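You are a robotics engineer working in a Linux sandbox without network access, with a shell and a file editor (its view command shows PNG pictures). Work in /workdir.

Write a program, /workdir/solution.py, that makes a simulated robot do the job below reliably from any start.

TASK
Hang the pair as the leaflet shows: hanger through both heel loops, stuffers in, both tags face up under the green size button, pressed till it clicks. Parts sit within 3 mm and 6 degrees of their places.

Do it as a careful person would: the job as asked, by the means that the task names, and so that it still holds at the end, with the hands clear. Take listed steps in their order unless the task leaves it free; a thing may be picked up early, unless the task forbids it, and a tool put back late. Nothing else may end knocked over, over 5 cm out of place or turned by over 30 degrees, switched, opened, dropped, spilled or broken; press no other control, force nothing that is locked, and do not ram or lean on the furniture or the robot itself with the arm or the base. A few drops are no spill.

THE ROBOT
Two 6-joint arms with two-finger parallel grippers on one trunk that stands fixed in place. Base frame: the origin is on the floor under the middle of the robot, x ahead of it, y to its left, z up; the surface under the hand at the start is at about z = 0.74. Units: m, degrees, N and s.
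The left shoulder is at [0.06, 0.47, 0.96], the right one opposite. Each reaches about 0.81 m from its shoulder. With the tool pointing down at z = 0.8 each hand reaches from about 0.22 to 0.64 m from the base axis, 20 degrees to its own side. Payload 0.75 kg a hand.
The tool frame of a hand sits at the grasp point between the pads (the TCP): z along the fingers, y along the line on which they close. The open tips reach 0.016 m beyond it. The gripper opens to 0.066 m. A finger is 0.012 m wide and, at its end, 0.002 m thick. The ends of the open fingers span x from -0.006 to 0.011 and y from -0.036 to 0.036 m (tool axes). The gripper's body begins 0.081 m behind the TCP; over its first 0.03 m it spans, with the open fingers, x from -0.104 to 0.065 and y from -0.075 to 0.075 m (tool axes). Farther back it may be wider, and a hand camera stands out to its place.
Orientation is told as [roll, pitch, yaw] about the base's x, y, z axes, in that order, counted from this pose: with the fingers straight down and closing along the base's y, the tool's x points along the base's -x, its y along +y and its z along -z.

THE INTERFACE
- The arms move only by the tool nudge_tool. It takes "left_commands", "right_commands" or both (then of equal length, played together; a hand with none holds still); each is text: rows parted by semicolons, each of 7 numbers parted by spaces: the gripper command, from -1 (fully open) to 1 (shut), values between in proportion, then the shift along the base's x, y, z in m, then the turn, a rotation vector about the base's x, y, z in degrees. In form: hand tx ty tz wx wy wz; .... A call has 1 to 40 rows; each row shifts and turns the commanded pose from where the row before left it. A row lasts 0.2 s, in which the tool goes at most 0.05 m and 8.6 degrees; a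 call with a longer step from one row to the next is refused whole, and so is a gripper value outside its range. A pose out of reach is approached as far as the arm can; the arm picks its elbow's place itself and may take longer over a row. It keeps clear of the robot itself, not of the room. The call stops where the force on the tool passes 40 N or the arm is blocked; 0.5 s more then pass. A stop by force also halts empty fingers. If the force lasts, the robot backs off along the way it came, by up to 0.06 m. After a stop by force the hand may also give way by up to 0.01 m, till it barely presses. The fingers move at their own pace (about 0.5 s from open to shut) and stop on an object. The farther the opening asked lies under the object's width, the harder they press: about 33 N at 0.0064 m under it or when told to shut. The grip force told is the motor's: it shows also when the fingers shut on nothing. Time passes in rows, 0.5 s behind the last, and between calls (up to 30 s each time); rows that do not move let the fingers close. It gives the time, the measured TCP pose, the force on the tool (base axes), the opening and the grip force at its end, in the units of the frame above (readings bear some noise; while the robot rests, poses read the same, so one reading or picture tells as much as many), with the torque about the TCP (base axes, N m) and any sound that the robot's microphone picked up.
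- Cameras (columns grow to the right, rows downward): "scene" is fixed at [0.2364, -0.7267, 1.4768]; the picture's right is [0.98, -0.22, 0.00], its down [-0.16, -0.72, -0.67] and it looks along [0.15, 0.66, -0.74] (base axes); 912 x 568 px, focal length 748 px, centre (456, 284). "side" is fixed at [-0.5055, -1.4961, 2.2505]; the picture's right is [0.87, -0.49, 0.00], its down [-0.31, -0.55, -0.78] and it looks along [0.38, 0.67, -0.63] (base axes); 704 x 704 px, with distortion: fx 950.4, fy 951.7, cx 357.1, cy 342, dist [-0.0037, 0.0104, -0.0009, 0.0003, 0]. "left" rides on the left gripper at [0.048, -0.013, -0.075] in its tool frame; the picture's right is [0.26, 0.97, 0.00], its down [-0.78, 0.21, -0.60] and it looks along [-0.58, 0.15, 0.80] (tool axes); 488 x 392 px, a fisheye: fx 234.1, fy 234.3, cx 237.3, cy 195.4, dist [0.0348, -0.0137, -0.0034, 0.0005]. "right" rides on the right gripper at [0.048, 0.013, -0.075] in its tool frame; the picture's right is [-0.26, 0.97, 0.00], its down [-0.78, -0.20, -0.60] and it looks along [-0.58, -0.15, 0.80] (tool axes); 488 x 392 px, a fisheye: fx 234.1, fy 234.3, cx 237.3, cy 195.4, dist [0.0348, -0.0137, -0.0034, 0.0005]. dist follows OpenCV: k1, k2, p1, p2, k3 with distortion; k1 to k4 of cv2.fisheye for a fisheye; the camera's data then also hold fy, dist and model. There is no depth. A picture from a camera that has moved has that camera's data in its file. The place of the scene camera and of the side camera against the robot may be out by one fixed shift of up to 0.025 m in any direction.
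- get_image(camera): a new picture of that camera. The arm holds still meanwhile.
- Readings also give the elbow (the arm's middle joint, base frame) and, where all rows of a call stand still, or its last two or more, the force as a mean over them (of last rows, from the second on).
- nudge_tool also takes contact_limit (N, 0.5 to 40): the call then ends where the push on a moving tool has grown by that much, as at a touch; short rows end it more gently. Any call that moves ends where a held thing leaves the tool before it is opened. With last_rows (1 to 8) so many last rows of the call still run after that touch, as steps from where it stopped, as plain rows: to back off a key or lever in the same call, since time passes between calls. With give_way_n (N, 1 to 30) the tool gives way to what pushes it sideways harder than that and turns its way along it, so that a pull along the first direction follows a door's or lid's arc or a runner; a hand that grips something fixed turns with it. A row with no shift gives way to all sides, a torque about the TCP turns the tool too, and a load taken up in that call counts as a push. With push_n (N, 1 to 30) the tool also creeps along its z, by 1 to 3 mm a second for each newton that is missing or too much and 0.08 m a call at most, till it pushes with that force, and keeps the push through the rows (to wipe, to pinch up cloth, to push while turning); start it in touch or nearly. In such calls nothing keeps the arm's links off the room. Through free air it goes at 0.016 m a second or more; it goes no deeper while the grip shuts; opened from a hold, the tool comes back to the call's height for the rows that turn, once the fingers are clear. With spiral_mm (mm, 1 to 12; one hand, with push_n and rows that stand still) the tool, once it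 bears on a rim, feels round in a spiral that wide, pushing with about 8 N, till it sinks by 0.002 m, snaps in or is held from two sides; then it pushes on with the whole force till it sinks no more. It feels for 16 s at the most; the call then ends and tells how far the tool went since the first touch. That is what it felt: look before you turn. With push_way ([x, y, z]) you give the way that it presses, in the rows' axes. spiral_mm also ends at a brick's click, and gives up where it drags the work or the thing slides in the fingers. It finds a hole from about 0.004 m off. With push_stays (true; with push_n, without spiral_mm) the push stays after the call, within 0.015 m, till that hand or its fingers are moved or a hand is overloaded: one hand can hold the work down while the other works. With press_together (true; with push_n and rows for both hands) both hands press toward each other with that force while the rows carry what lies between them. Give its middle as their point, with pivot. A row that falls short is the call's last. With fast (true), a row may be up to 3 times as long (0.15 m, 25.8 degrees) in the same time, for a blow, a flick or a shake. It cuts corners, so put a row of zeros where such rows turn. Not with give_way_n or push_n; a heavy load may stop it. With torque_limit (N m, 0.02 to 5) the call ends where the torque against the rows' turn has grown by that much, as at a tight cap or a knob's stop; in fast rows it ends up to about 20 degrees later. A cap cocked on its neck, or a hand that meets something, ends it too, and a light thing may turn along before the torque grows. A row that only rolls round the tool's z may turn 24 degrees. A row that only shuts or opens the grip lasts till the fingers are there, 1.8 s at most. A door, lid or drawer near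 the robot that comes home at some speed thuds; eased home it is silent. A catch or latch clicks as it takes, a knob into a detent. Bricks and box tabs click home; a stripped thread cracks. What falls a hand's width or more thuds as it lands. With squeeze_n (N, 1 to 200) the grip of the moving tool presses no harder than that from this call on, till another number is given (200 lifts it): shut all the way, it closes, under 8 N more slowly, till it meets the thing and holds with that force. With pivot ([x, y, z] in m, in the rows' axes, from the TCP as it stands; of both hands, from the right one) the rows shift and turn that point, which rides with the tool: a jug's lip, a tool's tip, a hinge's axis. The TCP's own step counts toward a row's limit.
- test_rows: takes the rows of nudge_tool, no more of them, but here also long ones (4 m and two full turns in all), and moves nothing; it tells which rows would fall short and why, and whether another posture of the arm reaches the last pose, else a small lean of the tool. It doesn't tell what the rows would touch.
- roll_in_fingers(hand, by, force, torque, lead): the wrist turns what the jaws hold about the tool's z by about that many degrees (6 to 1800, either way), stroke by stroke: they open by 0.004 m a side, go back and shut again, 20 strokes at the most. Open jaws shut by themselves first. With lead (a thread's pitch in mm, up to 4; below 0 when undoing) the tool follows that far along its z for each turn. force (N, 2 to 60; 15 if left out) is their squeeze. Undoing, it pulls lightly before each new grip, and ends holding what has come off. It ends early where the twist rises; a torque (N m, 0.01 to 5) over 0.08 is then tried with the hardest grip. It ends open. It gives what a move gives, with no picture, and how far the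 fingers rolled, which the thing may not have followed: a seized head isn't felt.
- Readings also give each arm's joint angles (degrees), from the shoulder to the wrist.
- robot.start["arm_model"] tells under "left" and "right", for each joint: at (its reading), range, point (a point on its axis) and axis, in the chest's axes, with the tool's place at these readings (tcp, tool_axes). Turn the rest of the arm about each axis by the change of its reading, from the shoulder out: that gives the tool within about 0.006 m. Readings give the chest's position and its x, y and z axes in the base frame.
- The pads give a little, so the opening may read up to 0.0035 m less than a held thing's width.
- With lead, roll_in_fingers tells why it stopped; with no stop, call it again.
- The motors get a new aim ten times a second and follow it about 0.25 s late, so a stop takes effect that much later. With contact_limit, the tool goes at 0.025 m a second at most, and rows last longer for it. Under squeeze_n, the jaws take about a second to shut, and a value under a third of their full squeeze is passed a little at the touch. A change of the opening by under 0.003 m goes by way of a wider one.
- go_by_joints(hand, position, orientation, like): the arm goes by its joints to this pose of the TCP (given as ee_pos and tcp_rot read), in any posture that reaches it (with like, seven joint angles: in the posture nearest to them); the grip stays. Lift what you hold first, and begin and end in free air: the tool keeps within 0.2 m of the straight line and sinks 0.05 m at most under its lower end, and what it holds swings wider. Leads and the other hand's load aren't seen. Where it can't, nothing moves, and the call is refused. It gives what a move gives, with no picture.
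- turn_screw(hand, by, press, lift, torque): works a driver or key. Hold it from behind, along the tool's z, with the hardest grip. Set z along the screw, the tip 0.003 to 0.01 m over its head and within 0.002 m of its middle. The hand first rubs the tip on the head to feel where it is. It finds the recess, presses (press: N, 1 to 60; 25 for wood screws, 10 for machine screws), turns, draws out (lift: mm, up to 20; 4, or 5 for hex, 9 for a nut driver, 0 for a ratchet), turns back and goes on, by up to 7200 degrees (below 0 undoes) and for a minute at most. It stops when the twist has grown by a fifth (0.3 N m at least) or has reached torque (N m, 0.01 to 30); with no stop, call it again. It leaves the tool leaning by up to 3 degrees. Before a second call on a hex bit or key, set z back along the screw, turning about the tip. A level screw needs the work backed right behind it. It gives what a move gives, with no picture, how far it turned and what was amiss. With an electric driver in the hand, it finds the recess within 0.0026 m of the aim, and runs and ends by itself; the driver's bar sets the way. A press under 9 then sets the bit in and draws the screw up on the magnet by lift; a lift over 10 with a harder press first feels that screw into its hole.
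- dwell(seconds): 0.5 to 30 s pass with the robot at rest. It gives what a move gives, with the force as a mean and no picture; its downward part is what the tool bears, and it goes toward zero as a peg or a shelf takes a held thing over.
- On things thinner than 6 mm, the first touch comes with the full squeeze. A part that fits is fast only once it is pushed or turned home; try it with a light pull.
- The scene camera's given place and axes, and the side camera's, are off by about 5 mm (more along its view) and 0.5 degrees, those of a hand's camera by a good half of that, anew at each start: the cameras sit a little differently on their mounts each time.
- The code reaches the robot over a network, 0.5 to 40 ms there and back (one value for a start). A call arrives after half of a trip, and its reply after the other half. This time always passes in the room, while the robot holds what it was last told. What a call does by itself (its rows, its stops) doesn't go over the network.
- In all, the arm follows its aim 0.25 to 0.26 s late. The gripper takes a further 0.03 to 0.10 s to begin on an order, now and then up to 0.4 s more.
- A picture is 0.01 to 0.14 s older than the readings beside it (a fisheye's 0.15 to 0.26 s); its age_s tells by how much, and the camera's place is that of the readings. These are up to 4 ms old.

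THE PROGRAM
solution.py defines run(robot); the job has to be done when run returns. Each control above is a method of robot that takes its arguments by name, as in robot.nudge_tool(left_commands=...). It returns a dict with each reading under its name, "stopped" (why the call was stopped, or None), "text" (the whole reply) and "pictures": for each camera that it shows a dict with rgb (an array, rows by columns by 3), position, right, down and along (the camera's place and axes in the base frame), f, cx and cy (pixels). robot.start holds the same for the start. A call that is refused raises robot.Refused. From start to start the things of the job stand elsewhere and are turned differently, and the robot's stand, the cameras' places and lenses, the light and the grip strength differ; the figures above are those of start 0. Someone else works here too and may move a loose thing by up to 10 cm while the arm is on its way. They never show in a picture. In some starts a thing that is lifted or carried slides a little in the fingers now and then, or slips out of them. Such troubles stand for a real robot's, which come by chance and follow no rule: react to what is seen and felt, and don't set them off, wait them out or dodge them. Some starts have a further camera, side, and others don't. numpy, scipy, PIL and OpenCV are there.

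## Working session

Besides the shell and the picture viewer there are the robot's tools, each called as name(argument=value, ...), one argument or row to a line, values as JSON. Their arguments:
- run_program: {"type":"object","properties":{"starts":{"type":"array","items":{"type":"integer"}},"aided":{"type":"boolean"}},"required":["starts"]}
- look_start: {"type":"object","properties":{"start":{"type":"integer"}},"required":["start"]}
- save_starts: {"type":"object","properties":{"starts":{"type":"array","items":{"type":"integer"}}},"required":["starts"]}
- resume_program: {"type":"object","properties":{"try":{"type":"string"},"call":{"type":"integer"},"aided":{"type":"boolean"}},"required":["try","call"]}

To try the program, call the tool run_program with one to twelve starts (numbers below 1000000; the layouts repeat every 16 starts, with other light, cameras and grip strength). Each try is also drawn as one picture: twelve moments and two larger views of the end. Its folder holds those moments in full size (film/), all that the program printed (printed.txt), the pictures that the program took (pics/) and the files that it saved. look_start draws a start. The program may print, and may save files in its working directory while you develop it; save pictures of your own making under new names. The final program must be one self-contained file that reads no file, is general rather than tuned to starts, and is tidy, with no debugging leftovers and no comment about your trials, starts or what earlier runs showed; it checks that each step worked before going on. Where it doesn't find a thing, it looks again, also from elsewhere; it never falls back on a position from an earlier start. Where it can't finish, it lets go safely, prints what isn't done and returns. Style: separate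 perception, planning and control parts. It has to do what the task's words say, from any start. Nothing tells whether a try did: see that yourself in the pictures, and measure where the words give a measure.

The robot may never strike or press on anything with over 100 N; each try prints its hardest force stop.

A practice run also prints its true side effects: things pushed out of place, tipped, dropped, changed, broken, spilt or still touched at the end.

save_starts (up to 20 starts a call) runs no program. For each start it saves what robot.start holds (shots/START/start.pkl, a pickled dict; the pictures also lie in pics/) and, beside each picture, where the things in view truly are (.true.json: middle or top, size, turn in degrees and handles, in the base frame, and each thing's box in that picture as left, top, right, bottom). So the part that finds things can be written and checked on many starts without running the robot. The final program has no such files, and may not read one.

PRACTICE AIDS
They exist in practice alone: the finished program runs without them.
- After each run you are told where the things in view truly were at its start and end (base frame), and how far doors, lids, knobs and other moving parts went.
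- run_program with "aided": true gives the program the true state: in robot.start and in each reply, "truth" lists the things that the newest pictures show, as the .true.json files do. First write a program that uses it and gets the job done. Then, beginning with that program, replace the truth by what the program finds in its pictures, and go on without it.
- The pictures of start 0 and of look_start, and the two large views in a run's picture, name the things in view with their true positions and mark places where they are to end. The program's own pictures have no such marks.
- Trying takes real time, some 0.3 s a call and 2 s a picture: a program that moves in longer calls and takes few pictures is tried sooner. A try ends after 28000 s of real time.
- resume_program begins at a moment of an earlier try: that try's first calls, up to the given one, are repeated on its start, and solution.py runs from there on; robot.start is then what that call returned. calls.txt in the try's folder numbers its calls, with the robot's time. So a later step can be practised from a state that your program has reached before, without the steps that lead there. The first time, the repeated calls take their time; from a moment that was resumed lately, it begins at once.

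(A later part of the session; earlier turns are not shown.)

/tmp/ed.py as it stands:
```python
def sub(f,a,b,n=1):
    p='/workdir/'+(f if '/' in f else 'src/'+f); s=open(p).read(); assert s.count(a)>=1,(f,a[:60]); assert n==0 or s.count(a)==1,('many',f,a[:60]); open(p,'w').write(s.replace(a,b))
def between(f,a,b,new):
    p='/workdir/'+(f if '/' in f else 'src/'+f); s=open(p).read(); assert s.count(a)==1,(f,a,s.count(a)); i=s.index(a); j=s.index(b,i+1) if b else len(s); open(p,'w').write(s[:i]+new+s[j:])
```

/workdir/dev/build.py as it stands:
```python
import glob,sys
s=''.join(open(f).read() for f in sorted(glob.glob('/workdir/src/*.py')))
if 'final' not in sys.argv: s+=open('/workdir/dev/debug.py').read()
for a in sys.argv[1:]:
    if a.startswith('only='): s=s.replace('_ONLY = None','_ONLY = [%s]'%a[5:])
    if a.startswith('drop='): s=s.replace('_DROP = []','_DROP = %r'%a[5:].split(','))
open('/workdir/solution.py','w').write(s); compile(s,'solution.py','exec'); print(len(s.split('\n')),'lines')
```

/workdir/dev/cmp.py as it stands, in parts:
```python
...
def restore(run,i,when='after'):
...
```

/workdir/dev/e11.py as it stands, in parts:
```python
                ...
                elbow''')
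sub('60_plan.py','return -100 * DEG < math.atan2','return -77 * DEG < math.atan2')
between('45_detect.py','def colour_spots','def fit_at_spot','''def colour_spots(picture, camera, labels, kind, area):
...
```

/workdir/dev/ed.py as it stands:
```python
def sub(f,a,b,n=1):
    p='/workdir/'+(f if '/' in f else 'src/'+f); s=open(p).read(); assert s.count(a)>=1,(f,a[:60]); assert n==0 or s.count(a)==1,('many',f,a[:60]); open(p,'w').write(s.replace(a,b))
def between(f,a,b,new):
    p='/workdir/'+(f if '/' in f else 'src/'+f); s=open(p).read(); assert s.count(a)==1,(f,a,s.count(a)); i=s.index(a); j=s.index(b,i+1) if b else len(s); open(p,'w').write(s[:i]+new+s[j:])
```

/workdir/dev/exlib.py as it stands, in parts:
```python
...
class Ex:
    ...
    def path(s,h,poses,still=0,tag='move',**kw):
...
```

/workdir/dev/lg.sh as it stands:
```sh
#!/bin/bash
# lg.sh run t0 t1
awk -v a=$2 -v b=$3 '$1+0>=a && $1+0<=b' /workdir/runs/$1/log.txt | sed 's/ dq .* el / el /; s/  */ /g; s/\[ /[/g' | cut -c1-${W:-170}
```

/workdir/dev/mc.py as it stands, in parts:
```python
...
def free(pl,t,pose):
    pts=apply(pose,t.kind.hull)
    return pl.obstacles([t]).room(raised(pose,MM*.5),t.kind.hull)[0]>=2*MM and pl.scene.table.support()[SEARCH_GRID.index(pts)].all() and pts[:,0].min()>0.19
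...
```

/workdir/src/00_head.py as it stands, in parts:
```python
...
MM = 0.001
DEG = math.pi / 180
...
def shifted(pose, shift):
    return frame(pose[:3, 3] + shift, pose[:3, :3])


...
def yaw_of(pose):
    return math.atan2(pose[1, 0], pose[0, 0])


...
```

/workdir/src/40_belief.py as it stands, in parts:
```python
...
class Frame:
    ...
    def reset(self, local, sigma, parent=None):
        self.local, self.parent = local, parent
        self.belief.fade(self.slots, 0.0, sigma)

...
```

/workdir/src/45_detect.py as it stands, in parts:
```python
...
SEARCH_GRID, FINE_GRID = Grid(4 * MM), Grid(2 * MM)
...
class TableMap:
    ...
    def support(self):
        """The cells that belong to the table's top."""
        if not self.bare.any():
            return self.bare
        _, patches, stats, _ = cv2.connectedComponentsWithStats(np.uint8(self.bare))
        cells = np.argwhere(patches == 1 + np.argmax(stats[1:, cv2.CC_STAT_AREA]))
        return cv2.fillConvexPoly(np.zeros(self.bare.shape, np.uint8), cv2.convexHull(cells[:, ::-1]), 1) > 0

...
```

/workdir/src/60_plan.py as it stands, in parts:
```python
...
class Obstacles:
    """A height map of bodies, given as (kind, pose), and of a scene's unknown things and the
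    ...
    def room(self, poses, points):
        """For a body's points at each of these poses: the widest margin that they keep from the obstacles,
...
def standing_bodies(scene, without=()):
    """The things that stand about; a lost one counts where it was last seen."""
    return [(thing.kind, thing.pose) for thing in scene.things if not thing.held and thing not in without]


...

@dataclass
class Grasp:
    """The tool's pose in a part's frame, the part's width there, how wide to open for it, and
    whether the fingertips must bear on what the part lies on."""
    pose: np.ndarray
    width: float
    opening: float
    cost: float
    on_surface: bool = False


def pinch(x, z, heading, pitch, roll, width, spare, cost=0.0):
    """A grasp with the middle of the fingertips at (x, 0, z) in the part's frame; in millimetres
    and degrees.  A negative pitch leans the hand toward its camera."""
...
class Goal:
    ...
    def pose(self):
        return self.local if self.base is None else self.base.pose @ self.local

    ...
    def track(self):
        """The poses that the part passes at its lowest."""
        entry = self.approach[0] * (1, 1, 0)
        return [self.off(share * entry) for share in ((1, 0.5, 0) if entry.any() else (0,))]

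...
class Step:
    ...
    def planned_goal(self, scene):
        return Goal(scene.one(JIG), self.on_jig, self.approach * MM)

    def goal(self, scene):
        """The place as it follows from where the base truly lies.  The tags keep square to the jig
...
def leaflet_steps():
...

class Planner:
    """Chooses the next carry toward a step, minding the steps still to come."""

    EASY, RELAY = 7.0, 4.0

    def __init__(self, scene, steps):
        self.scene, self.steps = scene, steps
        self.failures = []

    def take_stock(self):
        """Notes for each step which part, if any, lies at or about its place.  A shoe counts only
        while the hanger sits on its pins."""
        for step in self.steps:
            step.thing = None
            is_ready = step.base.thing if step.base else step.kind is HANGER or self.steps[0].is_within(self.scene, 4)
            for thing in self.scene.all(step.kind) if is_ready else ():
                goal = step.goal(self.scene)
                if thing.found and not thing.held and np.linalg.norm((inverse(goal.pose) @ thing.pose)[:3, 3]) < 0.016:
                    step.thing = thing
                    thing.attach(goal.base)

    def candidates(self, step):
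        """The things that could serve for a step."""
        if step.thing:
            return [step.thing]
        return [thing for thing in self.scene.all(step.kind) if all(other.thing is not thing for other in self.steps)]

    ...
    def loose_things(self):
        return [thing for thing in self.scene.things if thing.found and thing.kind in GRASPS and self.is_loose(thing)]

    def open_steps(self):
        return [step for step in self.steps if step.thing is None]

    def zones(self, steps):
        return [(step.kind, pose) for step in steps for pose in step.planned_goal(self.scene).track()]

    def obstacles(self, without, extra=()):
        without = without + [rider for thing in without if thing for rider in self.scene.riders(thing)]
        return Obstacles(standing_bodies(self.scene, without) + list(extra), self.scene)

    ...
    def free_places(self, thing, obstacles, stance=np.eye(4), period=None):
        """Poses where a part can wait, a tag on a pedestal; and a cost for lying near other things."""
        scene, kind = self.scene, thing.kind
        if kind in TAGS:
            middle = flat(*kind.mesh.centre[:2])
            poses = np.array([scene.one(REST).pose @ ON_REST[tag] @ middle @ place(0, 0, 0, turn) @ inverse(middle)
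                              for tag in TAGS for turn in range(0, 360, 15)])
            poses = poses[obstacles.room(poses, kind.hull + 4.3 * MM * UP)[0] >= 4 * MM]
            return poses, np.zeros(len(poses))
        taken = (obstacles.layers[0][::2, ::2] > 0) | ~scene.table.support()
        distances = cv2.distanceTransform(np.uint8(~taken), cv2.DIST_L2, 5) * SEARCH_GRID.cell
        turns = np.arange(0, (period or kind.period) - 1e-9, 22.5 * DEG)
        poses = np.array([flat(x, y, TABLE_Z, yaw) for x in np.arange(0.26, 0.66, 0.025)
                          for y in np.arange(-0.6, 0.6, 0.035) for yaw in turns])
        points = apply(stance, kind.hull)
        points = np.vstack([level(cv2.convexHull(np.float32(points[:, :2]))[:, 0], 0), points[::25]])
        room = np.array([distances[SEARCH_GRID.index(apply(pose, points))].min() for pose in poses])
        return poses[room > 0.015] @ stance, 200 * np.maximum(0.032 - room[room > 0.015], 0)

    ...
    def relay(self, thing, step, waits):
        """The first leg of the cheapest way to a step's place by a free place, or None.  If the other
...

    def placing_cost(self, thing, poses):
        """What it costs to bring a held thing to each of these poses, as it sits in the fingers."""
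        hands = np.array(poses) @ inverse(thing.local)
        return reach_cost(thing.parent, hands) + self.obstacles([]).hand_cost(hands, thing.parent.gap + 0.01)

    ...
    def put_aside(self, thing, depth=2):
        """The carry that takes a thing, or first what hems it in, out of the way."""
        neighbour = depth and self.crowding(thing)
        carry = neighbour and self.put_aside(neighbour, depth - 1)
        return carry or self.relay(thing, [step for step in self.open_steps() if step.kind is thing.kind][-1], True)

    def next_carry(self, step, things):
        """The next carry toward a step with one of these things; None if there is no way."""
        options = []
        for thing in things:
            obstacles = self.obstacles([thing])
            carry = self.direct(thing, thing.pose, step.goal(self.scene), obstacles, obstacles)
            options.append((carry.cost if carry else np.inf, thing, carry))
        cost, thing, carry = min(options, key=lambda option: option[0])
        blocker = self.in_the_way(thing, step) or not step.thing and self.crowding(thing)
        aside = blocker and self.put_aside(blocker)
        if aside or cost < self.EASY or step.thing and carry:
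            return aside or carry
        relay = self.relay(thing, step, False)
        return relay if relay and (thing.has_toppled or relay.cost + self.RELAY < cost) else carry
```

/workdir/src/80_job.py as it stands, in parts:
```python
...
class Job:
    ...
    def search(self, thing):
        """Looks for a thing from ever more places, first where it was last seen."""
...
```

View /workdir/v/o.png

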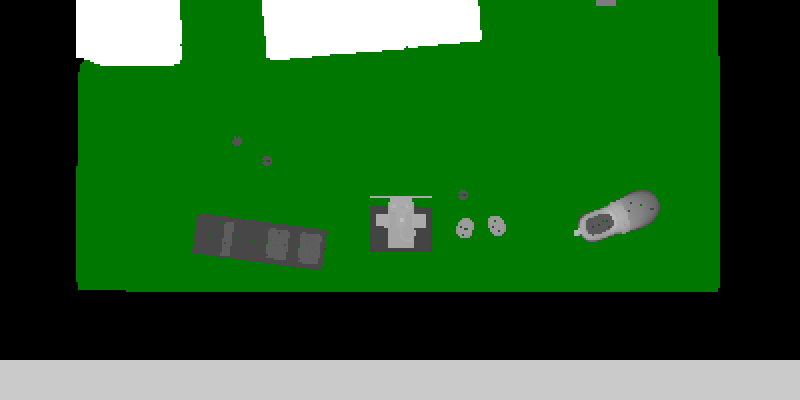

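```bash
cd /workdir/dev && cat mc.py; cat pm.py | head -30; sed -n 1,60p ../src/45_detect.py
```

```text
# mc.py MODE SEED0 N : planner chains under a random push or drop (MODE none|push|drop)
from cmp import *
import re
BASE={}
for d in sorted(glob.glob('/workdir/runs/02[489]_*')+glob.glob('/workdir/runs/03[12]_*')):
    L=open(d+'/log.txt').read() if os.path.exists(d+'/log.txt') else ''
    if 'CARRY' in L:
        p=re.findall(r'pic (\d+)',L[:L.index('CARRY')]); n=int(d.split('start')[1]); BASE.setdefault(n%16,[]).append((os.path.basename(d),int(p[-1])))
def free(pl,t,pose):
    pts=apply(pose,t.kind.hull)
    return pl.obstacles([t]).room(raised(pose,MM*.5),t.kind.hull)[0]>=2*MM and pl.scene.table.support()[SEARCH_GRID.index(pts)].all() and pts[:,0].min()>0.19
def chain(seed,mode,verbose=False,stop=None):
    rng=np.random.default_rng(seed); lay=seed%16; run,i=BASE[lay][rng.integers(len(BASE[lay]))]
    sc=restore(run,i)[0]; steps=leaflet_steps(); pl=Planner(sc,steps)
    when=rng.choice([0,1,1,1,2,2,2,3,3,4,5,6,7,8,9]); log=[]; n=0; worst=0; event=''
    for k in range(30):
        pl.take_stock(); step=next((s for s in steps if s.thing is None),None)
        if step is None: return 'ok',n,worst,event,log
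        if stop==k: return sc,pl,step
        c=pl.next_carry(step,pl.candidates(step))
        if c is None: return 'DEAD %s k=%d'%(step.kind.name,k),n,worst,event,log
        t=c.thing
        line='%s %s %s %.1f %s %.0f -> %s %.0f'%(t.name,c.tool.hand[0],'final' if c.goal.base else 'aside',c.cost,np.round(t.pose[:2,3]/MM),yaw_of(t.pose)/DEG,np.round(c.goal.pose[:2,3]/MM),yaw_of(c.goal.pose)/DEG)
        if k>=when and not event and mode!='none' and t.kind not in TAGS and (mode=='drop' or t.kind is not HANGER):
            for _ in range(200):
                if mode=='push': a=rng.uniform(0,7); new=shifted(t.pose,rng.uniform(.05,.1)*np.array([np.cos(a),np.sin(a),0]))
                else:
                    s=rng.uniform(); mid=(1-s)*t.middle+s*apply(c.goal.pose,t.kind.mesh.centre)+rng.normal(0,.03,3)
                    new=flat(*mid[:2],TABLE_Z,yaw_of(t.pose)+s*wrap(yaw_of(c.goal.pose)-yaw_of(t.pose))+rng.normal(0,.3))@flat(*-t.kind.mesh.centre[:2])
                if free(pl,t,new):
                    t.reset(new,np.zeros(6)); event='%s %s k=%d to %s %.0f'%(mode,t.name,k,np.round(new[:2,3]/MM),yaw_of(new)/DEG); break
            if event: log.append('  * '+event); continue
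        log.append('  '+line); n+=1; worst=max(worst,c.cost)
        t.reset(c.goal.local,np.zeros(6),c.goal.base)
    return 'LOOP',n,worst,event,log
if __name__=='__main__':
    mode=sys.argv[1]; seeds=range(int(sys.argv[2]),int(sys.argv[2])+int(sys.argv[3])) if sys.argv[2].isdigit() else map(int,sys.argv[2].split(',')[1:])
    for seed in seeds:
        t0=time.process_time(); r=chain(seed,mode)
        print(mode,seed,'L%d'%(seed%16),r[0],'n',r[1],'worst %.0f'%r[2],r[3],'%.0fs'%(time.process_time()-t0),flush=True)
        if r[0]!='ok' or os.environ.get('V'): print('\n'.join(r[4][:14]),flush=True)
# pm.py N : can a pushed part be picked at all?  (other loose things ignored)
from mc import *
N=int(sys.argv[1]); kinds=sys.argv[2] if len(sys.argv)>2 else 'shoe'
rng=np.random.default_rng(0); tot=bad=hard=0; out=[]
for lay in range(16):
    run,i=BASE[lay][0]; sc=restore(run,i)[0]; pl=Planner(sc,leaflet_steps())
    fixed=pl.obstacles([t for t in pl.loose_things() if t.kind not in TAGS]); none=Obstacles([])
    for t in pl.loose_things():
        if kinds not in t.name: continue
        ob=pl.obstacles([t]); res=[]; sup=sc.table.support()
        while len(res)<N:
            a=rng.uniform(0,7); new=shifted(t.pose,rng.uniform(.04,.1)*np.array([np.cos(a),np.sin(a),0])); pts=apply(new,t.kind.hull)
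            if not (ob.room(raised(new,MM*.5),t.kind.hull)[0]>=4*MM and sup[SEARCH_GRID.index(pts)].all() and pts[:,0].min()>0.19): continue
            c=min(picking_cost(tool,t.kind,new,fixed).min() for tool in sc.tools.values())
            r=c if np.isfinite(c) else min(picking_cost(tool,t.kind,new,none).min() for tool in sc.tools.values())
            res.append((c,r))
            if not np.isfinite(c): out.append((lay,t.name,new))
        res=np.array(res); nb=np.isinf(res[:,0]).sum(); tot+=N; bad+=nb; hard+=((res[:,0]>20)&np.isfinite(res[:,0])).sum()
        if nb or (res[:,0]>20).any(): print(lay,t.name,np.round(t.pose[:2,3]/MM),round(yaw_of(t.pose)/DEG),'bad',nb,'of them reach',np.isinf(res[:,1]).sum(),'hard',((res[:,0]>20)&np.isfinite(res[:,0])).sum(),flush=True)
print(tot,'bad',bad,'hard',hard); pickle.dump(out,open('/tmp/pm_%s.pkl'%kinds,'wb'))
# ======================================================================================
# Perception: finding things by their colours
# ======================================================================================

class Grid:
    """Square cells over the part of the table that the arms reach."""

    LOW, HIGH = np.array([0.1, -0.8]), np.array([0.9, 0.8])

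    def __init__(self, cell):
        self.cell = cell
        self.shape = tuple(np.round((self.HIGH - self.LOW) / cell).astype(int))

    def centres(self, z):
        return level(self.LOW + (np.argwhere(np.ones(self.shape)) + 0.5) * self.cell, z)

    def index(self, points):
        return tuple(((points[..., axis] - low) / self.cell).clip(0, size - 1).astype(int)
                     for axis, (low, size) in enumerate(zip(self.LOW.tolist(), self.shape)))


SEARCH_GRID, FINE_GRID = Grid(4 * MM), Grid(2 * MM)


def height_map(bodies):
    """The top of bodies, given as (kind, pose), over the fine grid; zero where there is none."""
    heights = np.zeros(FINE_GRID.shape, np.float32)
    for kind, pose in bodies:
        points = apply(pose, kind.skin)
        np.maximum.at(heights, FINE_GRID.index(points), np.float32(points[:, 2]))
    return heights


def label_materials(view, camera):
    """The likeliest material of each pixel, with the colours taken relative to the table's;
    'unknown' where a body of the view covers it."""
    picture = view.picture
    rows, columns = np.mgrid[1:picture.height:3, 1:picture.width:3]
    pixels = np.c_[columns.ravel(), rows.ravel()]
    rays = picture.rays(pixels)
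    depth, material = cast(rays, view.bodies, view.ground)
    covered = (material != MATERIAL["table"]) | ~picture.shows(pixels, 0)
    hits = apply(camera, rays * depth[:, None])
    ahead = ~covered & (np.abs(hits[:, 0] - 0.5) < 0.3) & (np.abs(hits[:, 1]) < 0.6)
    table = PALETTE_FEATURES[MATERIAL["table"]]
    sample = np.vstack([picture.features[rows, columns].reshape(-1, 3)[ahead], table])
    greenest = sample[sample[:, 1] <= np.percentile(sample[:, 1], 35)]
    shade = np.float32([0.55, 1, 1])
    features = (picture.features - np.median(greenest, axis=0) + table).reshape(-1, 3) * shade
    palette = PALETTE_FEATURES[:MATERIAL["unknown"]] * shade
    closeness = features @ palette.T - 0.5 * np.sum(palette ** 2, axis=1)
    labels = np.uint8(np.argmax(closeness, axis=1).reshape(picture.height, picture.width))
    covered = cv2.resize(np.float32(covered.reshape(rows.shape)), labels.shape[::-1])
    labels[covered > 0] = MATERIAL["unknown"]
    return labels


def labels_at(picture, labels, points):
    """The labels of a picture at points in its camera's frame."""
    pixels = picture.project(points)
```

```bash
cd /workdir && cat > /tmp/e6.py <<'EOF'
import sys; sys.path.insert(0,'/workdir/dev')
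from ed import *
between('60_plan.py','class Planner:','    def take_stock(self):','''@dataclass
class Planner:
    """Chooses the next carry toward a step, minding the steps still to come.  In thinking ahead it
    may overlook some things, or keep the room of some bodies free."""
    scene: Scene
    steps: list
    failures: list = field(default_factory=list)
    overlooked: list = field(default_factory=list)
    reserved: list = field(default_factory=list)

    EASY, HARD, RELAY = 7.0, 25.0, 4.0

''')
sub('60_plan.py','''        return [(step.kind, pose) for step in steps for pose in step.planned_goal(self.scene).track()]
''','''        return self.reserved + [(step.kind, pose) for step in steps for pose in step.planned_goal(self.scene).track()]
''')
sub('60_plan.py','''        return Obstacles(standing_bodies(self.scene, without) + list(extra), self.scene)''','''        return Obstacles(standing_bodies(self.scene, without + self.overlooked) + list(extra), self.scene)''')
sub('60_plan.py','''        taken = (obstacles.layers[0][::2, ::2] > 0) | ~scene.table.support()
''','''        overhang = np.ones((1 + 2 * int(0.15 * kind.mesh.radius / SEARCH_GRID.cell),) * 2)
        taken = (obstacles.layers[0][::2, ::2] > 0) | (cv2.dilate(np.uint8(scene.table.support()), overhang) == 0)
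''')
sub('60_plan.py','''    def placing_cost(self, thing, poses):''','''    def roomy_relay(self, thing, step, waits):
        """The same, or a carry that makes room for a relay that would be much easier without loose things."""
        leg = self.relay(thing, step, waits)
        cost = leg.cost if leg else np.inf
        if cost < self.HARD or self.reserved:
            return leg
        others = [other for other in self.loose_things() if other is not thing and other.parent is None]
        ideal = replace(self, overlooked=others).relay(thing, step, waits)
        if ideal is None or ideal.cost + 3 * self.RELAY > cost:
            return leg
        bodies = [(thing.kind, shifted(pose, (x, y, 0))) for pose in (thing.pose, ideal.goal.pose)
                  for x, y in itertools.product((-0.015, 0.015), repeat=2)]
        zone, planner = Obstacles(bodies), replace(self, reserved=bodies)
        rooms = {other: zone.room(other.pose, other.kind.hull)[0] for other in others}
        for other in sorted(others, key=rooms.get):
            carry = rooms[other] < zone.MARGINS[-1] and planner.put_aside(other)
            if carry and carry.thing is not thing:
                return replace(carry, cost=ideal.cost + 2 * self.RELAY)
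        return leg

    def placing_cost(self, thing, poses):''')
sub('60_plan.py','''        return carry or self.relay(thing, [step for step in self.open_steps() if step.kind is thing.kind][-1], True)
''','''        own_steps = [step for step in self.open_steps() if step.kind is thing.kind]
        return carry or self.roomy_relay(thing, own_steps[-1], True)
''')
sub('60_plan.py','''        relay = self.relay(thing, step, False)
''','''        relay = self.roomy_relay(thing, step, False)
''')
EOF
python /tmp/e6.py; awk 'length>120' src/*.py; python dev/build.py; cd dev; cat > ch.py <<'EOF'
# ch.py RUN PIC : chain of planned carries from a saved state
from cmp import *
def chain_from(sc,verbose=True):
    steps=leaflet_steps(); pl=Planner(sc,steps)
    for k in range(30):
        t0=time.process_time(); pl.take_stock(); step=next((s for s in steps if s.thing is None),None)
        if step is None: return 'ok'
        c=pl.next_carry(step,pl.candidates(step))
        if c is None: return 'DEAD '+step.kind.name
        t=c.thing
        if verbose: print('%s %s %s %.1f %s %.0f -> %s %.0f  %.0fs'%(t.name,c.tool.hand[0],'final' if c.goal.base else 'aside',c.cost,np.round(t.pose[:2,3]/MM),yaw_of(t.pose)/DEG,np.round(c.goal.pose[:2,3]/MM),yaw_of(c.goal.pose)/DEG,time.process_time()-t0))
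        t.reset(c.goal.local,np.zeros(6),c.goal.base)
    return 'LOOP'
if __name__=='__main__':
    sc=restore(sys.argv[1],int(sys.argv[2]))[0]
    if os.environ.get('EDGE'): sc.table.bare[:int((float(os.environ['EDGE'])-0.1)/0.004)]=False
    print(chain_from(sc))
EOF
python ch.py 036_start1045 27; EDGE=0.34 python ch.py 036_start1045 27; sed -n 100,167p ../src/45_detect.py
```

```text
3007 lines
left shoe r aside 12.0 [ 598. -301.] 174 -> [360. -75.] -90  3s
left shoe l final 9.6 [360. -75.] -90 -> [505.  40.] -0  3s
right shoe r final 5.5 [ 434. -356.] -69 -> [504. -46.] -0  1s
stuffer r aside 6.1 [ 442. -131.] 162 -> [ 360. -110.] 135  2s
stuffer l final 5.7 [ 360. -110.] 135 -> [552.  40.] 180  1s
stuffer r final 7.7 [ 448. -194.] 20 -> [551. -47.] -0  1s
kraft tag l final 4.1 [430. 242.] -8 -> [459.  -4.] -90  0s
barcode tag l final 8.1 [421. 177.] -8 -> [459.  -4.] 90  5s
green button r final 1.8 [ 509. -126.] -1 -> [459.  -4.] -0  0s
ok
stuffer r aside 20.3 [ 442. -131.] 162 -> [ 560. -425.] 90  6s
stuffer r aside 20.3 [ 448. -194.] 20 -> [ 385. -460.] -45  5s
left shoe r aside 12.3 [ 598. -301.] 174 -> [360. -75.] -67  2s
left shoe l final 8.4 [360. -75.] -67 -> [505.  40.] -0  3s
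right shoe r final 5.5 [ 434. -356.] -69 -> [504. -46.] -0  1s
stuffer r aside 6.4 [ 385. -460.] -45 -> [ 385. -110.] -45  1s
stuffer l final 5.8 [ 385. -110.] -45 -> [552.  40.] -0  1s
stuffer r final 5.4 [ 560. -425.] 90 -> [551. -47.] -0  0s
kraft tag l final 4.1 [430. 242.] -8 -> [459.  -4.] -90  0s
barcode tag l final 8.1 [421. 177.] -8 -> [459.  -4.] 90  5s
green button r final 1.8 [ 509. -126.] -1 -> [459.  -4.] -0  0s
ok
    return frame(middle - UP * offset / normal[2], rot(np.cross(UP, normal))) @ frame(-middle) @ pose


def landings(kind, spot, heights):
    """Poses near a spot in which a part may lie on top of other things, or lean on them."""
    steps = np.linspace(-0.1, 0.1, 9 if kind.mesh.radius > 0.05 else 13)
    level_poses = [pose for shift in itertools.product(steps, steps) for stance in kind.stances()
                   for pose in poses_at(spot[:2] + shift, kind.mesh, *stance)]
    rested = [(pose, lowered(kind, pose, heights)) for pose in level_poses]
    return [rest for pose, rest in rested if np.abs(rest - pose).max() > 2 * MM and tilt_of(rest @ inverse(pose)) < 0.7]


def fit_near(view, camera, mesh, roughness, poses, sigma):
    """The best fit of a mesh that lies near one of these poses, by deviations in the room's axes."""
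    fits = [EdgeFit(view, mesh, inverse(camera) @ pose, spread_about(frame(mesh.centre, pose[:3, :3].T), sigma),
                    roughness).search() for pose in poses]
    fits.sort(key=lambda fit: -fit.merit)
    return max((fit.refine() for fit in fits[:4 + len(fits) // 12]), key=lambda fit: fit.merit)


class TableMap:
    """Which cells of the table have been seen bare, and for each viewpoint which lay behind
    something strange."""

    TALLEST = 0.3

    def __init__(self):
        self.bare = np.zeros(SEARCH_GRID.shape, bool)
        self.plain = np.ones(SEARCH_GRID.shape, bool)
        self.strange = []

    def add(self, picture, camera, labels):
        laid = seen_from_above(picture, camera, labels, TABLE_Z)
        bare = np.isin(laid, [MATERIAL[name] for name in ("table", "green", "lit green")])
        self.bare |= cv2.erode(np.uint8(bare), np.ones((3, 3))) > 0
        self.strange.append((camera[:3, 3], np.uint8(~bare & (laid != MATERIAL["unknown"]))))
        self._mark_plain()

    def explain(self, points):
        """What lay behind a known body, given by its points, is strange no more."""
        for eye, cells in self.strange:
            shadow = eye + (points - eye) * (eye[2] - TABLE_Z) / np.maximum(eye[2] - points[:, 2:], 0.01)
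            outline = cv2.convexHull(np.c_[SEARCH_GRID.index(shadow)[::-1]].astype(np.int32))
            cv2.fillConvexPoly(cells, outline, 0)
            cv2.polylines(cells, [outline], True, 0, 3)
        self._mark_plain()

    def _mark_plain(self):
        self.plain = (cv2.dilate(np.uint8(self.support()), np.ones((11, 11))) > 0) & (self.heights() == TABLE_Z)

    def support(self):
        """The cells that belong to the table's top."""
        if not self.bare.any():
            return self.bare
        _, patches, stats, _ = cv2.connectedComponentsWithStats(np.uint8(self.bare))
        cells = np.argwhere(patches == 1 + np.argmax(stats[1:, cv2.CC_STAT_AREA]))
        return cv2.fillConvexPoly(np.zeros(self.bare.shape, np.uint8), cv2.convexHull(cells[:, ::-1]), 1) > 0

    def heights(self):
        """A cautious height for whatever else stands on the table or behind it."""
        beyond_edge = np.maximum.accumulate(self.support(), axis=0)
        strange = np.any([cells for _, cells in self.strange], axis=0)
        blocked = cv2.morphologyEx(np.uint8(strange & ~self.bare & beyond_edge), cv2.MORPH_OPEN, np.ones((5, 5)))
        _, patches, stats, _ = cv2.connectedComponentsWithStats(blocked)
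        tall = np.minimum(self.TALLEST, 2 * SEARCH_GRID.cell * np.sqrt(stats[:, cv2.CC_STAT_AREA]))
        return TABLE_Z + np.where(patches > 0, tall[patches], 0)
```

```bash
cd /workdir/dev && sed -i "s#glob.glob('/workdir/runs/02\[489\]_\*')+glob.glob('/workdir/runs/03\[12\]_\*')#glob.glob('/workdir/runs/03[1-9]_*')#" mc.py && (OMP_NUM_THREADS=1 nohup python mc.py push 1000 64 > /tmp/mc_push.txt 2>&1 &) ; (OMP_NUM_THREADS=1 nohup python mc.py drop 2000 64 > /tmp/mc_drop.txt 2>&1 &); cd ..; W=230 dev/lg.sh 036_start1044 300 356 | cut -c1-230 | tail -42
```

```text
 304.0 pic 82 call 214 right 0.2s *stu:0.56/112/0 rig:0.42/177/1 lef:0.43/167/2 han:0.66/192/0 jig:0.41/175/1 stu:0.54/29/0
 304.0 in hand [1.31 0.05 -0.89] [0.08 0.43 -1.85] gap 29.7
 304.0 brought stuffer 4.6 mm 0.0 0.2 deg [-0.34 0.2 4.56] el 89
 307.1 mv r n4 28.4mm err [1.2 0.5 2.1] [0.2 -0.4 0. ] el 87 F [8.3, 5.1, 0.3]
 307.1 pic 83 call 217 right 0.2s rig:0.41/236/1 lef:0.52/243/1 han:0.68/223/0 jig:0.47/254/1 stu:0.52/33/0 *stu:0.54/110/5
 307.1 PLACED stuffer 1.1 mm 0.3 1.4 deg [-0.78 -0.22 0.25]
 307.1 pic 84 call 218 scene 0.3s res:0.42/86/0 lef:0.53/260/0 rig:0.40/213/0 jig:0.69/260/0 han:0.66/191/0 kra:0.65/22/0 bar:0.69/125/0 stu:-0.17/12/0! stu:0.35/16/1 gre:0.51/28/0 yel:0.60/20/0 red:0.61/20/0
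 307.1 CARRY kraft tag left final tip [-41. 0. -4.] lean 20c roll 4 cost 9.1 from [330. 139. 762.] 14 to [353. -146. 814.] -90 call 218
 317.0 mv r n21 387.8mm err [-1.3 0. -0.8] [0.2 -0.1 -0. ] el 122 F [-0.1, 2.8, -0.1]
 322.7 mv l n19 298.9mm err [-0.5 0.1 0.1] [0.1 0.2 0. ] el 106 F [-0.7, 3.1, -2.3]
 322.7 pic 85 call 223 left 0.1s res:0.53/260/1 bar:0.66/243/1 *kra:0.65/260/0
 325.2 mv l n6 31.7mm err [0.3 0.6 -0.7] [0.2 0.2 0.1] el 107 F [-0.3, 0.5, -1.3]
 325.2 pic 86 call 225 left 0.1s res:0.66/250/1 bar:0.55/121/1 *kra:0.62/260/0
 325.2 steered [0.17 0.89 -0.73] [0.25 0.11 0.16]
 327.0 mv l n3 12.8mm err [0.1 0.4 -0. ] [0.1 -0.1 0.4] el 107 F [2.3, -3.3, -1.7]
 327.0 pic 87 call 227 left 0.1s res:0.67/252/0 bar:0.53/56/0 *kra:0.57/260/2
 327.0 steered [0.18 0.39 -0.1 ] [0.12 -0.08 0.29]
 328.6 shut 12 gap 38.9 9.1
 328.6 pic 88 call 229 left 0.1s *kra:0.57/256/4 res:0.65/245/1 bar:0.51/60/0
 328.6 in hand [0.62 -0.49 -0.43] [0.68 0.54 -0.7 ] gap 38.9
 330.5 mv l n3 25.0mm err [-0.1 -0. -0.6] [-0.1 -0.1 -0.2] el 107 F [2.5, -3.9, -1.2]
 330.5 pic 89 call 231 left 0.1s *kra:0.67/253/0 res:0.66/256/1 bar:0.58/224/1
 330.5 in hand [0.67 -0.44 -0.39] [0.81 0.4 -0.75] gap 38.9
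 335.7 TEXT stopped in row 23 (left hand): the held thing left the tool; the commanded pose is now the measured one []
 336.4 mv l n22 247.2mm err [-2.5 11.7 -1.7] [2.4 1.6 6.8] el 47 F [-1.8, 3.6, -1.8]
 336.4 BRINGFAIL the left arm was stopped: stopped in row 23 (left hand): the held thing left the tool; the commanded pose is now the measured one
 337.3 shut 12 gap 0.0 21.7
 337.3 SETBACK kraft tag : the kraft tag has slipped
 337.3 UNLOAD kraft tag
 338.2 shut 12 gap 0.0 21.6
 341.5 mv l n6 50.0mm err [0.1 0.5 0.5] [-0. -0.1 -0.1] el 41 F [-10.9, 19.5, -6.7]
 342.4 pic 90 call 239 left 0.1s han:0.51/240/1 jig:0.52/260/1 lef:0.51/260/2 rig:0.45/180/1 stu:0.35/26/0 stu:0.57/22/0
 342.4 pic 91 call 240 scene 0.2s res:0.29/121/3 lef:0.62/75/0 rig:0.51/40/0 jig:0.60/249/0 han:0.46/106/0 bar:0.69/125/0 stu:-0.19/9/0! gre:0.39/28/0
 342.4 pic 92 call 241 side 0.2s res:0.42/115/0 rig:0.59/260/0 lef:0.51/231/0 jig:0.65/260/0 han:0.61/158/1 stu:0.14/18/0! stu:0.46/22/0 bar:0.68/90/0 gre:0.45/34/0 yel:-0.16/13/0! red:0.45/20/0
 342.4 discover kraft tag ['left', 'scene', 'side'] True [344. -133. 816.] -32 tilt 6
 349.0 mv l n5 40.0mm err [-0. 0.4 2. ] [-0.1 -0.2 -0.2] el 31 F [-8.4, 14.4, -5.5]
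 350.2 TEXT stopped in row 4 (left hand): the force on the tool passed its limit at 40 N (the readings are from after the stop); the commanded pose is now the measured one []
 351.0 mv l n20 424.0mm err [233.4 -339.5 -61.2] [-20. -0.7 -0.6] el 33 F [14.9, -25.0, 7.9]
 351.0 SETBACK kraft tag : the left arm was stopped: stopped in row 4 (left hand): the force on the tool passed its limit at 40 N (the readings are from after the stop); the commanded pose is now the measured one
 353.5 mv l n3 25.6mm err [0.9 -1. -14.8] [1. 0.5 0.2] el 22 F [11.3, -20.3, 5.8]
 353.5 pic 93 call 247 scene 0.2s res:0.31/118/2 lef:0.54/193/1 rig:0.43/38/0 jig:0.66/257/0 han:0.65/130/0 kra:0.51/130/0 bar:0.69/125/0 stu:-0.27/4/0! gre:0.41/28/0
 353.5 CARRY kraft tag right final tip [-36. 0. 2.] lean 0b roll 0 cost 6.8 from [344. -133. 816.] -32 to [353. -146. 814.] -90 call 247
```

```bash
cd /workdir && grep -n "JOINT_LOW\b.*=\|JOINT_HIGH.*=" src/10_arm.py; python - <<'EOF'
import re,glob,numpy as np
R=[]
for f in glob.glob('/workdir/runs/03[3-6]_*/log.txt'):
    for l in open(f):
        m=re.search(r' mv .* el (-?\d+) F \[(.*)\]',l)
        if m: R.append((int(m.group(1)),np.linalg.norm(eval(m.group(2)))))
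        if 'force on the tool passed' in l and 'TEXT' in l: print(f,l[:120])
R=np.array(R)
for a,b in ((0,20),(20,25),(25,30),(30,35),(35,40),(40,50),(50,60),(60,80),(80,130)):
    s=R[(R[:,0]>=a)&(R[:,0]<b),1]
    if len(s): print(a,b,len(s),'median %.0f p90 %.0f max %.0f'%(np.median(s),np.percentile(s,90),s.max()))
EOF
cat /tmp/mc_push.txt /tmp/mc_drop.txt | cut -c1-140
```

```text
15:JOINT_LOW = np.array([-135, -100, 30, -110, 12, -171]) * DEG
16:JOINT_HIGH = np.array([135, 68.5, 170, 110, 122, 171]) * DEG
74:    return np.minimum(joints - JOINT_LOW, JOINT_HIGH - joints).min(axis=-1)
/workdir/runs/034_start1013/log.txt   85.6    TEXT stopped in row 6 (right hand): the force on the tool passed its limit at 40 N (the readings are from afte
/workdir/runs/036_start1044/log.txt  350.2    TEXT stopped in row 4 (left hand): the force on the tool passed its limit at 40 N (the readings are from after
/workdir/runs/033_start1010/log.txt  643.5    TEXT stopped in row 5 (left hand): the force on the tool passed its limit at 40 N (the readings are from after
20 25 1 median 24 p90 24 max 24
30 35 6 median 21 p90 28 max 30
35 40 15 median 15 p90 23 max 24
40 50 336 median 12 p90 22 max 32
50 60 867 median 11 p90 20 max 27
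60 80 2702 median 7 p90 15 max 23
80 130 2822 median 4 p90 9 max 16
```

```bash
cd /workdir && dev/lg.sh 034_start1013 70 90 | cut -c1-170 | tail -14; echo; dev/lg.sh 033_start1010 630 648 | cut -c1-170 | tail -12; sed -n 1,90p src/10_arm.py
```

```text
 77.9 steered [1.23 1.08 0.16] [-0.01 0.11 0.11]
 80.1 mv r n5 30.2mm err [0.5 0.9 1.3] [0.1 -0.2 -0. ] el 39 F [-4.4, -2.6, -2.2]
 81.4 mv r n1 1.4mm err [-0.4 0.2 -1.1] [-0.1 -0.2 0.1] el 40 F [3.0, 1.5, -1.0]
 81.4 pic 18 call 55 right 0.5s *rig:0.41/260/1
 81.4 steered [-0.69 -0.08 -0.57] [-0.13 0.03 0.01]
 83.3 shut 25 gap 53.4 22.0
 83.3 pic 19 call 57 right 0.5s *rig:0.43/247/1
 83.3 in hand [-0.26 0.09 0.22] [-0.09 -0.38 0.17] gap 53.4
 85.6 TEXT stopped in row 6 (right hand): the force on the tool passed its limit at 40 N (the readings are from after the stop); the commanded pose is now the measured on
 86.3 mv r n3 25.0mm err [-0.1 -0.3 -2.7] [-0.1 0.2 -0.2] el 40 F [-8.0, -6.1, -0.8]
 86.3 BRINGFAIL the right arm was stopped: stopped in row 6 (right hand): the force on the tool passed its limit at 40 N (the readings are from after the stop); the comma
 87.2 shut 25 gap 53.6 22.2
 87.2 pic 20 call 61 right 0.4s *rig:0.44/246/0
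 87.2 in hand [-0.15 0.18 0.31] [-0.13 -0.44 0.2 ] gap 53.6

 634.0 in hand [-0.54 -0.44 0.55] [0.04 -0.16 -0.78] gap 39.2
 641.8 mv l n23 284.9mm err [-0.7 -2.1 3.1] [-0.3 -0.1 -0.2] el 37 F [-0.6, 0.8, -1.7]
 641.8 pic 132 call 381 left 0.2s *kra:0.52/199/1 jig:0.69/260/1 han:0.70/230/1 lef:0.45/260/2 rig:0.44/145/2 stu:0.35/38/0 stu:-0.24/5/0!
 641.8 in hand [-0.33 -0.35 0.48] [0.15 -0.2 -0.67] gap 39.2
 643.5 TEXT stopped in row 5 (left hand): the force on the tool passed its limit at 40 N (the readings are from after the stop); the commanded pose is now the measured on
 644.2 mv l n4 21.3mm err [-0.5 -2.3 11.7] [-0.2 0.5 -0.4] el 39 F [-17.2, 13.9, -2.5]
 644.2 steered [-0.62 -2.25 11.72] [-0.18 0.47 -0.41]
 644.2 BRINGFAIL the left arm was stopped: stopped in row 5 (left hand): the force on the tool passed its limit at 40 N (the readings are from after the stop); the comman
 645.1 shut 12 gap 39.2 12.0
 645.1 pic 133 call 385 left 0.2s *kra:0.50/200/1 jig:0.65/260/0 han:0.61/147/0 lef:0.46/260/1 rig:0.42/131/1 stu:0.36/42/0 stu:-0.42/1/0!
 645.1 in hand [-0.36 -0.27 0.59] [0.2 -0.16 -0.54] gap 39.2
 646.9 mv l n2 12.2mm err [1. -1. 1.6] [-0.2 -0.2 0. ] el 41 F [8.6, -7.0, -0.6]
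# ======================================================================================
# Models: the arms
# ======================================================================================

SHOULDER = np.array([0.06, 0.47, 0.96])
UPPER_ARM = np.array([0.06, 0.0, 0.3])
FOREARM = 0.3
LONGEST_SPAN = 0.6045
HAND_LENGTH = 0.1997
FULL_GAP = 0.066
FINGERTIP = np.array([3.6, 0.0, 15.0]) * MM
TOOL_DOWN = np.diag([-1.0, 1.0, -1.0])

# Joint ranges that the plans keep to.  The elbow's lower end keeps the arm short of full stretch.
JOINT_LOW = np.array([-135, -100, 30, -110, 12, -171]) * DEG
JOINT_HIGH = np.array([135, 68.5, 170, 110, 122, 171]) * DEG


class Linkage:
    """Kinematics of one arm: waist, shoulder, elbow, forearm roll, wrist bend, wrist roll."""

    def __init__(self, hand):
        self.side = 1 if hand == "left" else -1
        self.shoulder = SHOULDER * (1, self.side, 1)

    def chain(self, joints):
        """The elbow, the wrist, the joint axes and the tool's pose."""
        waist = rot_z(joints[0])
        upper = waist @ rot_y(joints[1])
        fore = upper @ rot_y(joints[2]) @ rot_z(joints[3])
        tool = fore @ rot_y(joints[4]) @ rot_z(joints[5])
        elbow = self.shoulder + upper @ UPPER_ARM
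        wrist = elbow + FOREARM * fore[:, 2]
        axes = np.array([UP, waist[:, 1], waist[:, 1], fore[:, 2], fore[:, 1], tool[:, 2]])
        return elbow, wrist, axes, frame(wrist + HAND_LENGTH * tool[:, 2], tool)

    def forward(self, joints):
        return self.chain(joints)[3]

    def jacobian(self, joints):
        elbow, wrist, axes, tool = self.chain(joints)
        arms = tool[:3, 3] - np.array([self.shoulder, self.shoulder, elbow, wrist, wrist, wrist])
        return np.c_[np.cross(axes, arms), axes].T

    def weight_torques(self, joints):
        """About the torques that the arm's own weight puts on its joints."""
        elbow, wrist, axes, tool = self.chain(joints)
        pivots = np.array([self.shoulder, self.shoulder, elbow, wrist, wrist, wrist])
        links = [(7.8, (self.shoulder + elbow) / 2, 2), (7.4, (elbow + wrist) / 2, 3),
                 (9.8, wrist + 0.07 * tool[:3, 2], 6)]
        return sum(np.sum(np.cross(centre - pivots, -weight * UP) * axes, axis=1) * (np.arange(6) < borne_by)
                   for weight, centre, borne_by in links)

    def solve(self, poses):
        """Joint angles for one tool pose or an array of them; stretched toward it if out of reach."""
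        wrist = poses[..., :3, 3] - HAND_LENGTH * poses[..., :3, 2] - self.shoulder
        upper, crank = np.linalg.norm(UPPER_ARM), math.atan2(UPPER_ARM[0], UPPER_ARM[2])
        span = np.clip(np.linalg.norm(wrist, axis=-1), 0.02, LONGEST_SPAN)
        waist = np.arctan2(wrist[..., 1], wrist[..., 0])
        elbow = np.arccos((span ** 2 - upper ** 2 - FOREARM ** 2) / (2 * upper * FOREARM)) + crank
        shoulder = (np.arctan2(np.hypot(wrist[..., 0], wrist[..., 1]), wrist[..., 2]) - crank
                    - np.arccos((span ** 2 + upper ** 2 - FOREARM ** 2) / (2 * upper * span)))
        cw, sw = np.cos(waist)[..., None], np.sin(waist)[..., None]
        cf, sf = np.cos(shoulder + elbow)[..., None], np.sin(shoulder + elbow)[..., None]
        out = cw * poses[..., 0, :3] + sw * poses[..., 1, :3]
        y = cw * poses[..., 1, :3] - sw * poses[..., 0, :3]
        x, z = cf * out - sf * poses[..., 2, :3], sf * out + cf * poses[..., 2, :3]
        return np.stack([waist, shoulder, elbow, np.arctan2(y[..., 2], x[..., 2]),
                         np.arccos(np.clip(z[..., 2], -1, 1)), np.arctan2(z[..., 1], -z[..., 0])], -1)


def joint_room(joints):
    """The least angle by which the joints lie inside their ranges."""
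    return np.minimum(joints - JOINT_LOW, JOINT_HIGH - joints).min(axis=-1)


def read_pose(reply, hand):
    turn = Rotation.from_euler("xyz", reply[hand + "_tcp_rot"], degrees=True).as_matrix()
    return frame(reply[hand + "_ee_pos"], turn @ TOOL_DOWN)


def camera_mount(hand):
    """Nominal pose of a hand's camera in the tool frame."""
    side = 1 if hand == "left" else -1
    axes = np.array([[0.2559 * side, -0.7756, -0.5771],
                     [0.9667, 0.2053 * side, 0.1527 * side],
                     [0.0, -0.5970, 0.8023]])
    return frame((0.048, -0.0125 * side, -0.075), orthonormal(axes))
```

```bash
sleep 570; grep -hE "^(push|drop)" /tmp/mc_push.txt /tmp/mc_drop.txt | awk '{print $1,$4}' | sort | uniq -c
```

```text
     56 drop ok
      1 push DEAD
     55 push ok
```

```bash
sleep 560; grep -hE "^(push|drop)" /tmp/mc_push.txt /tmp/mc_drop.txt | awk '{print $1,$4}' | sort | uniq -c; grep -hE "^(push|drop)" /tmp/mc_push.txt /tmp/mc_drop.txt | grep -v " ok "
```

```text
     64 drop ok
      1 push DEAD
     63 push ok
push 1005 L13 DEAD left shoe k=2 n 1 worst 4 push left shoe k=1 to [ 633. -146.] 110 6s
```

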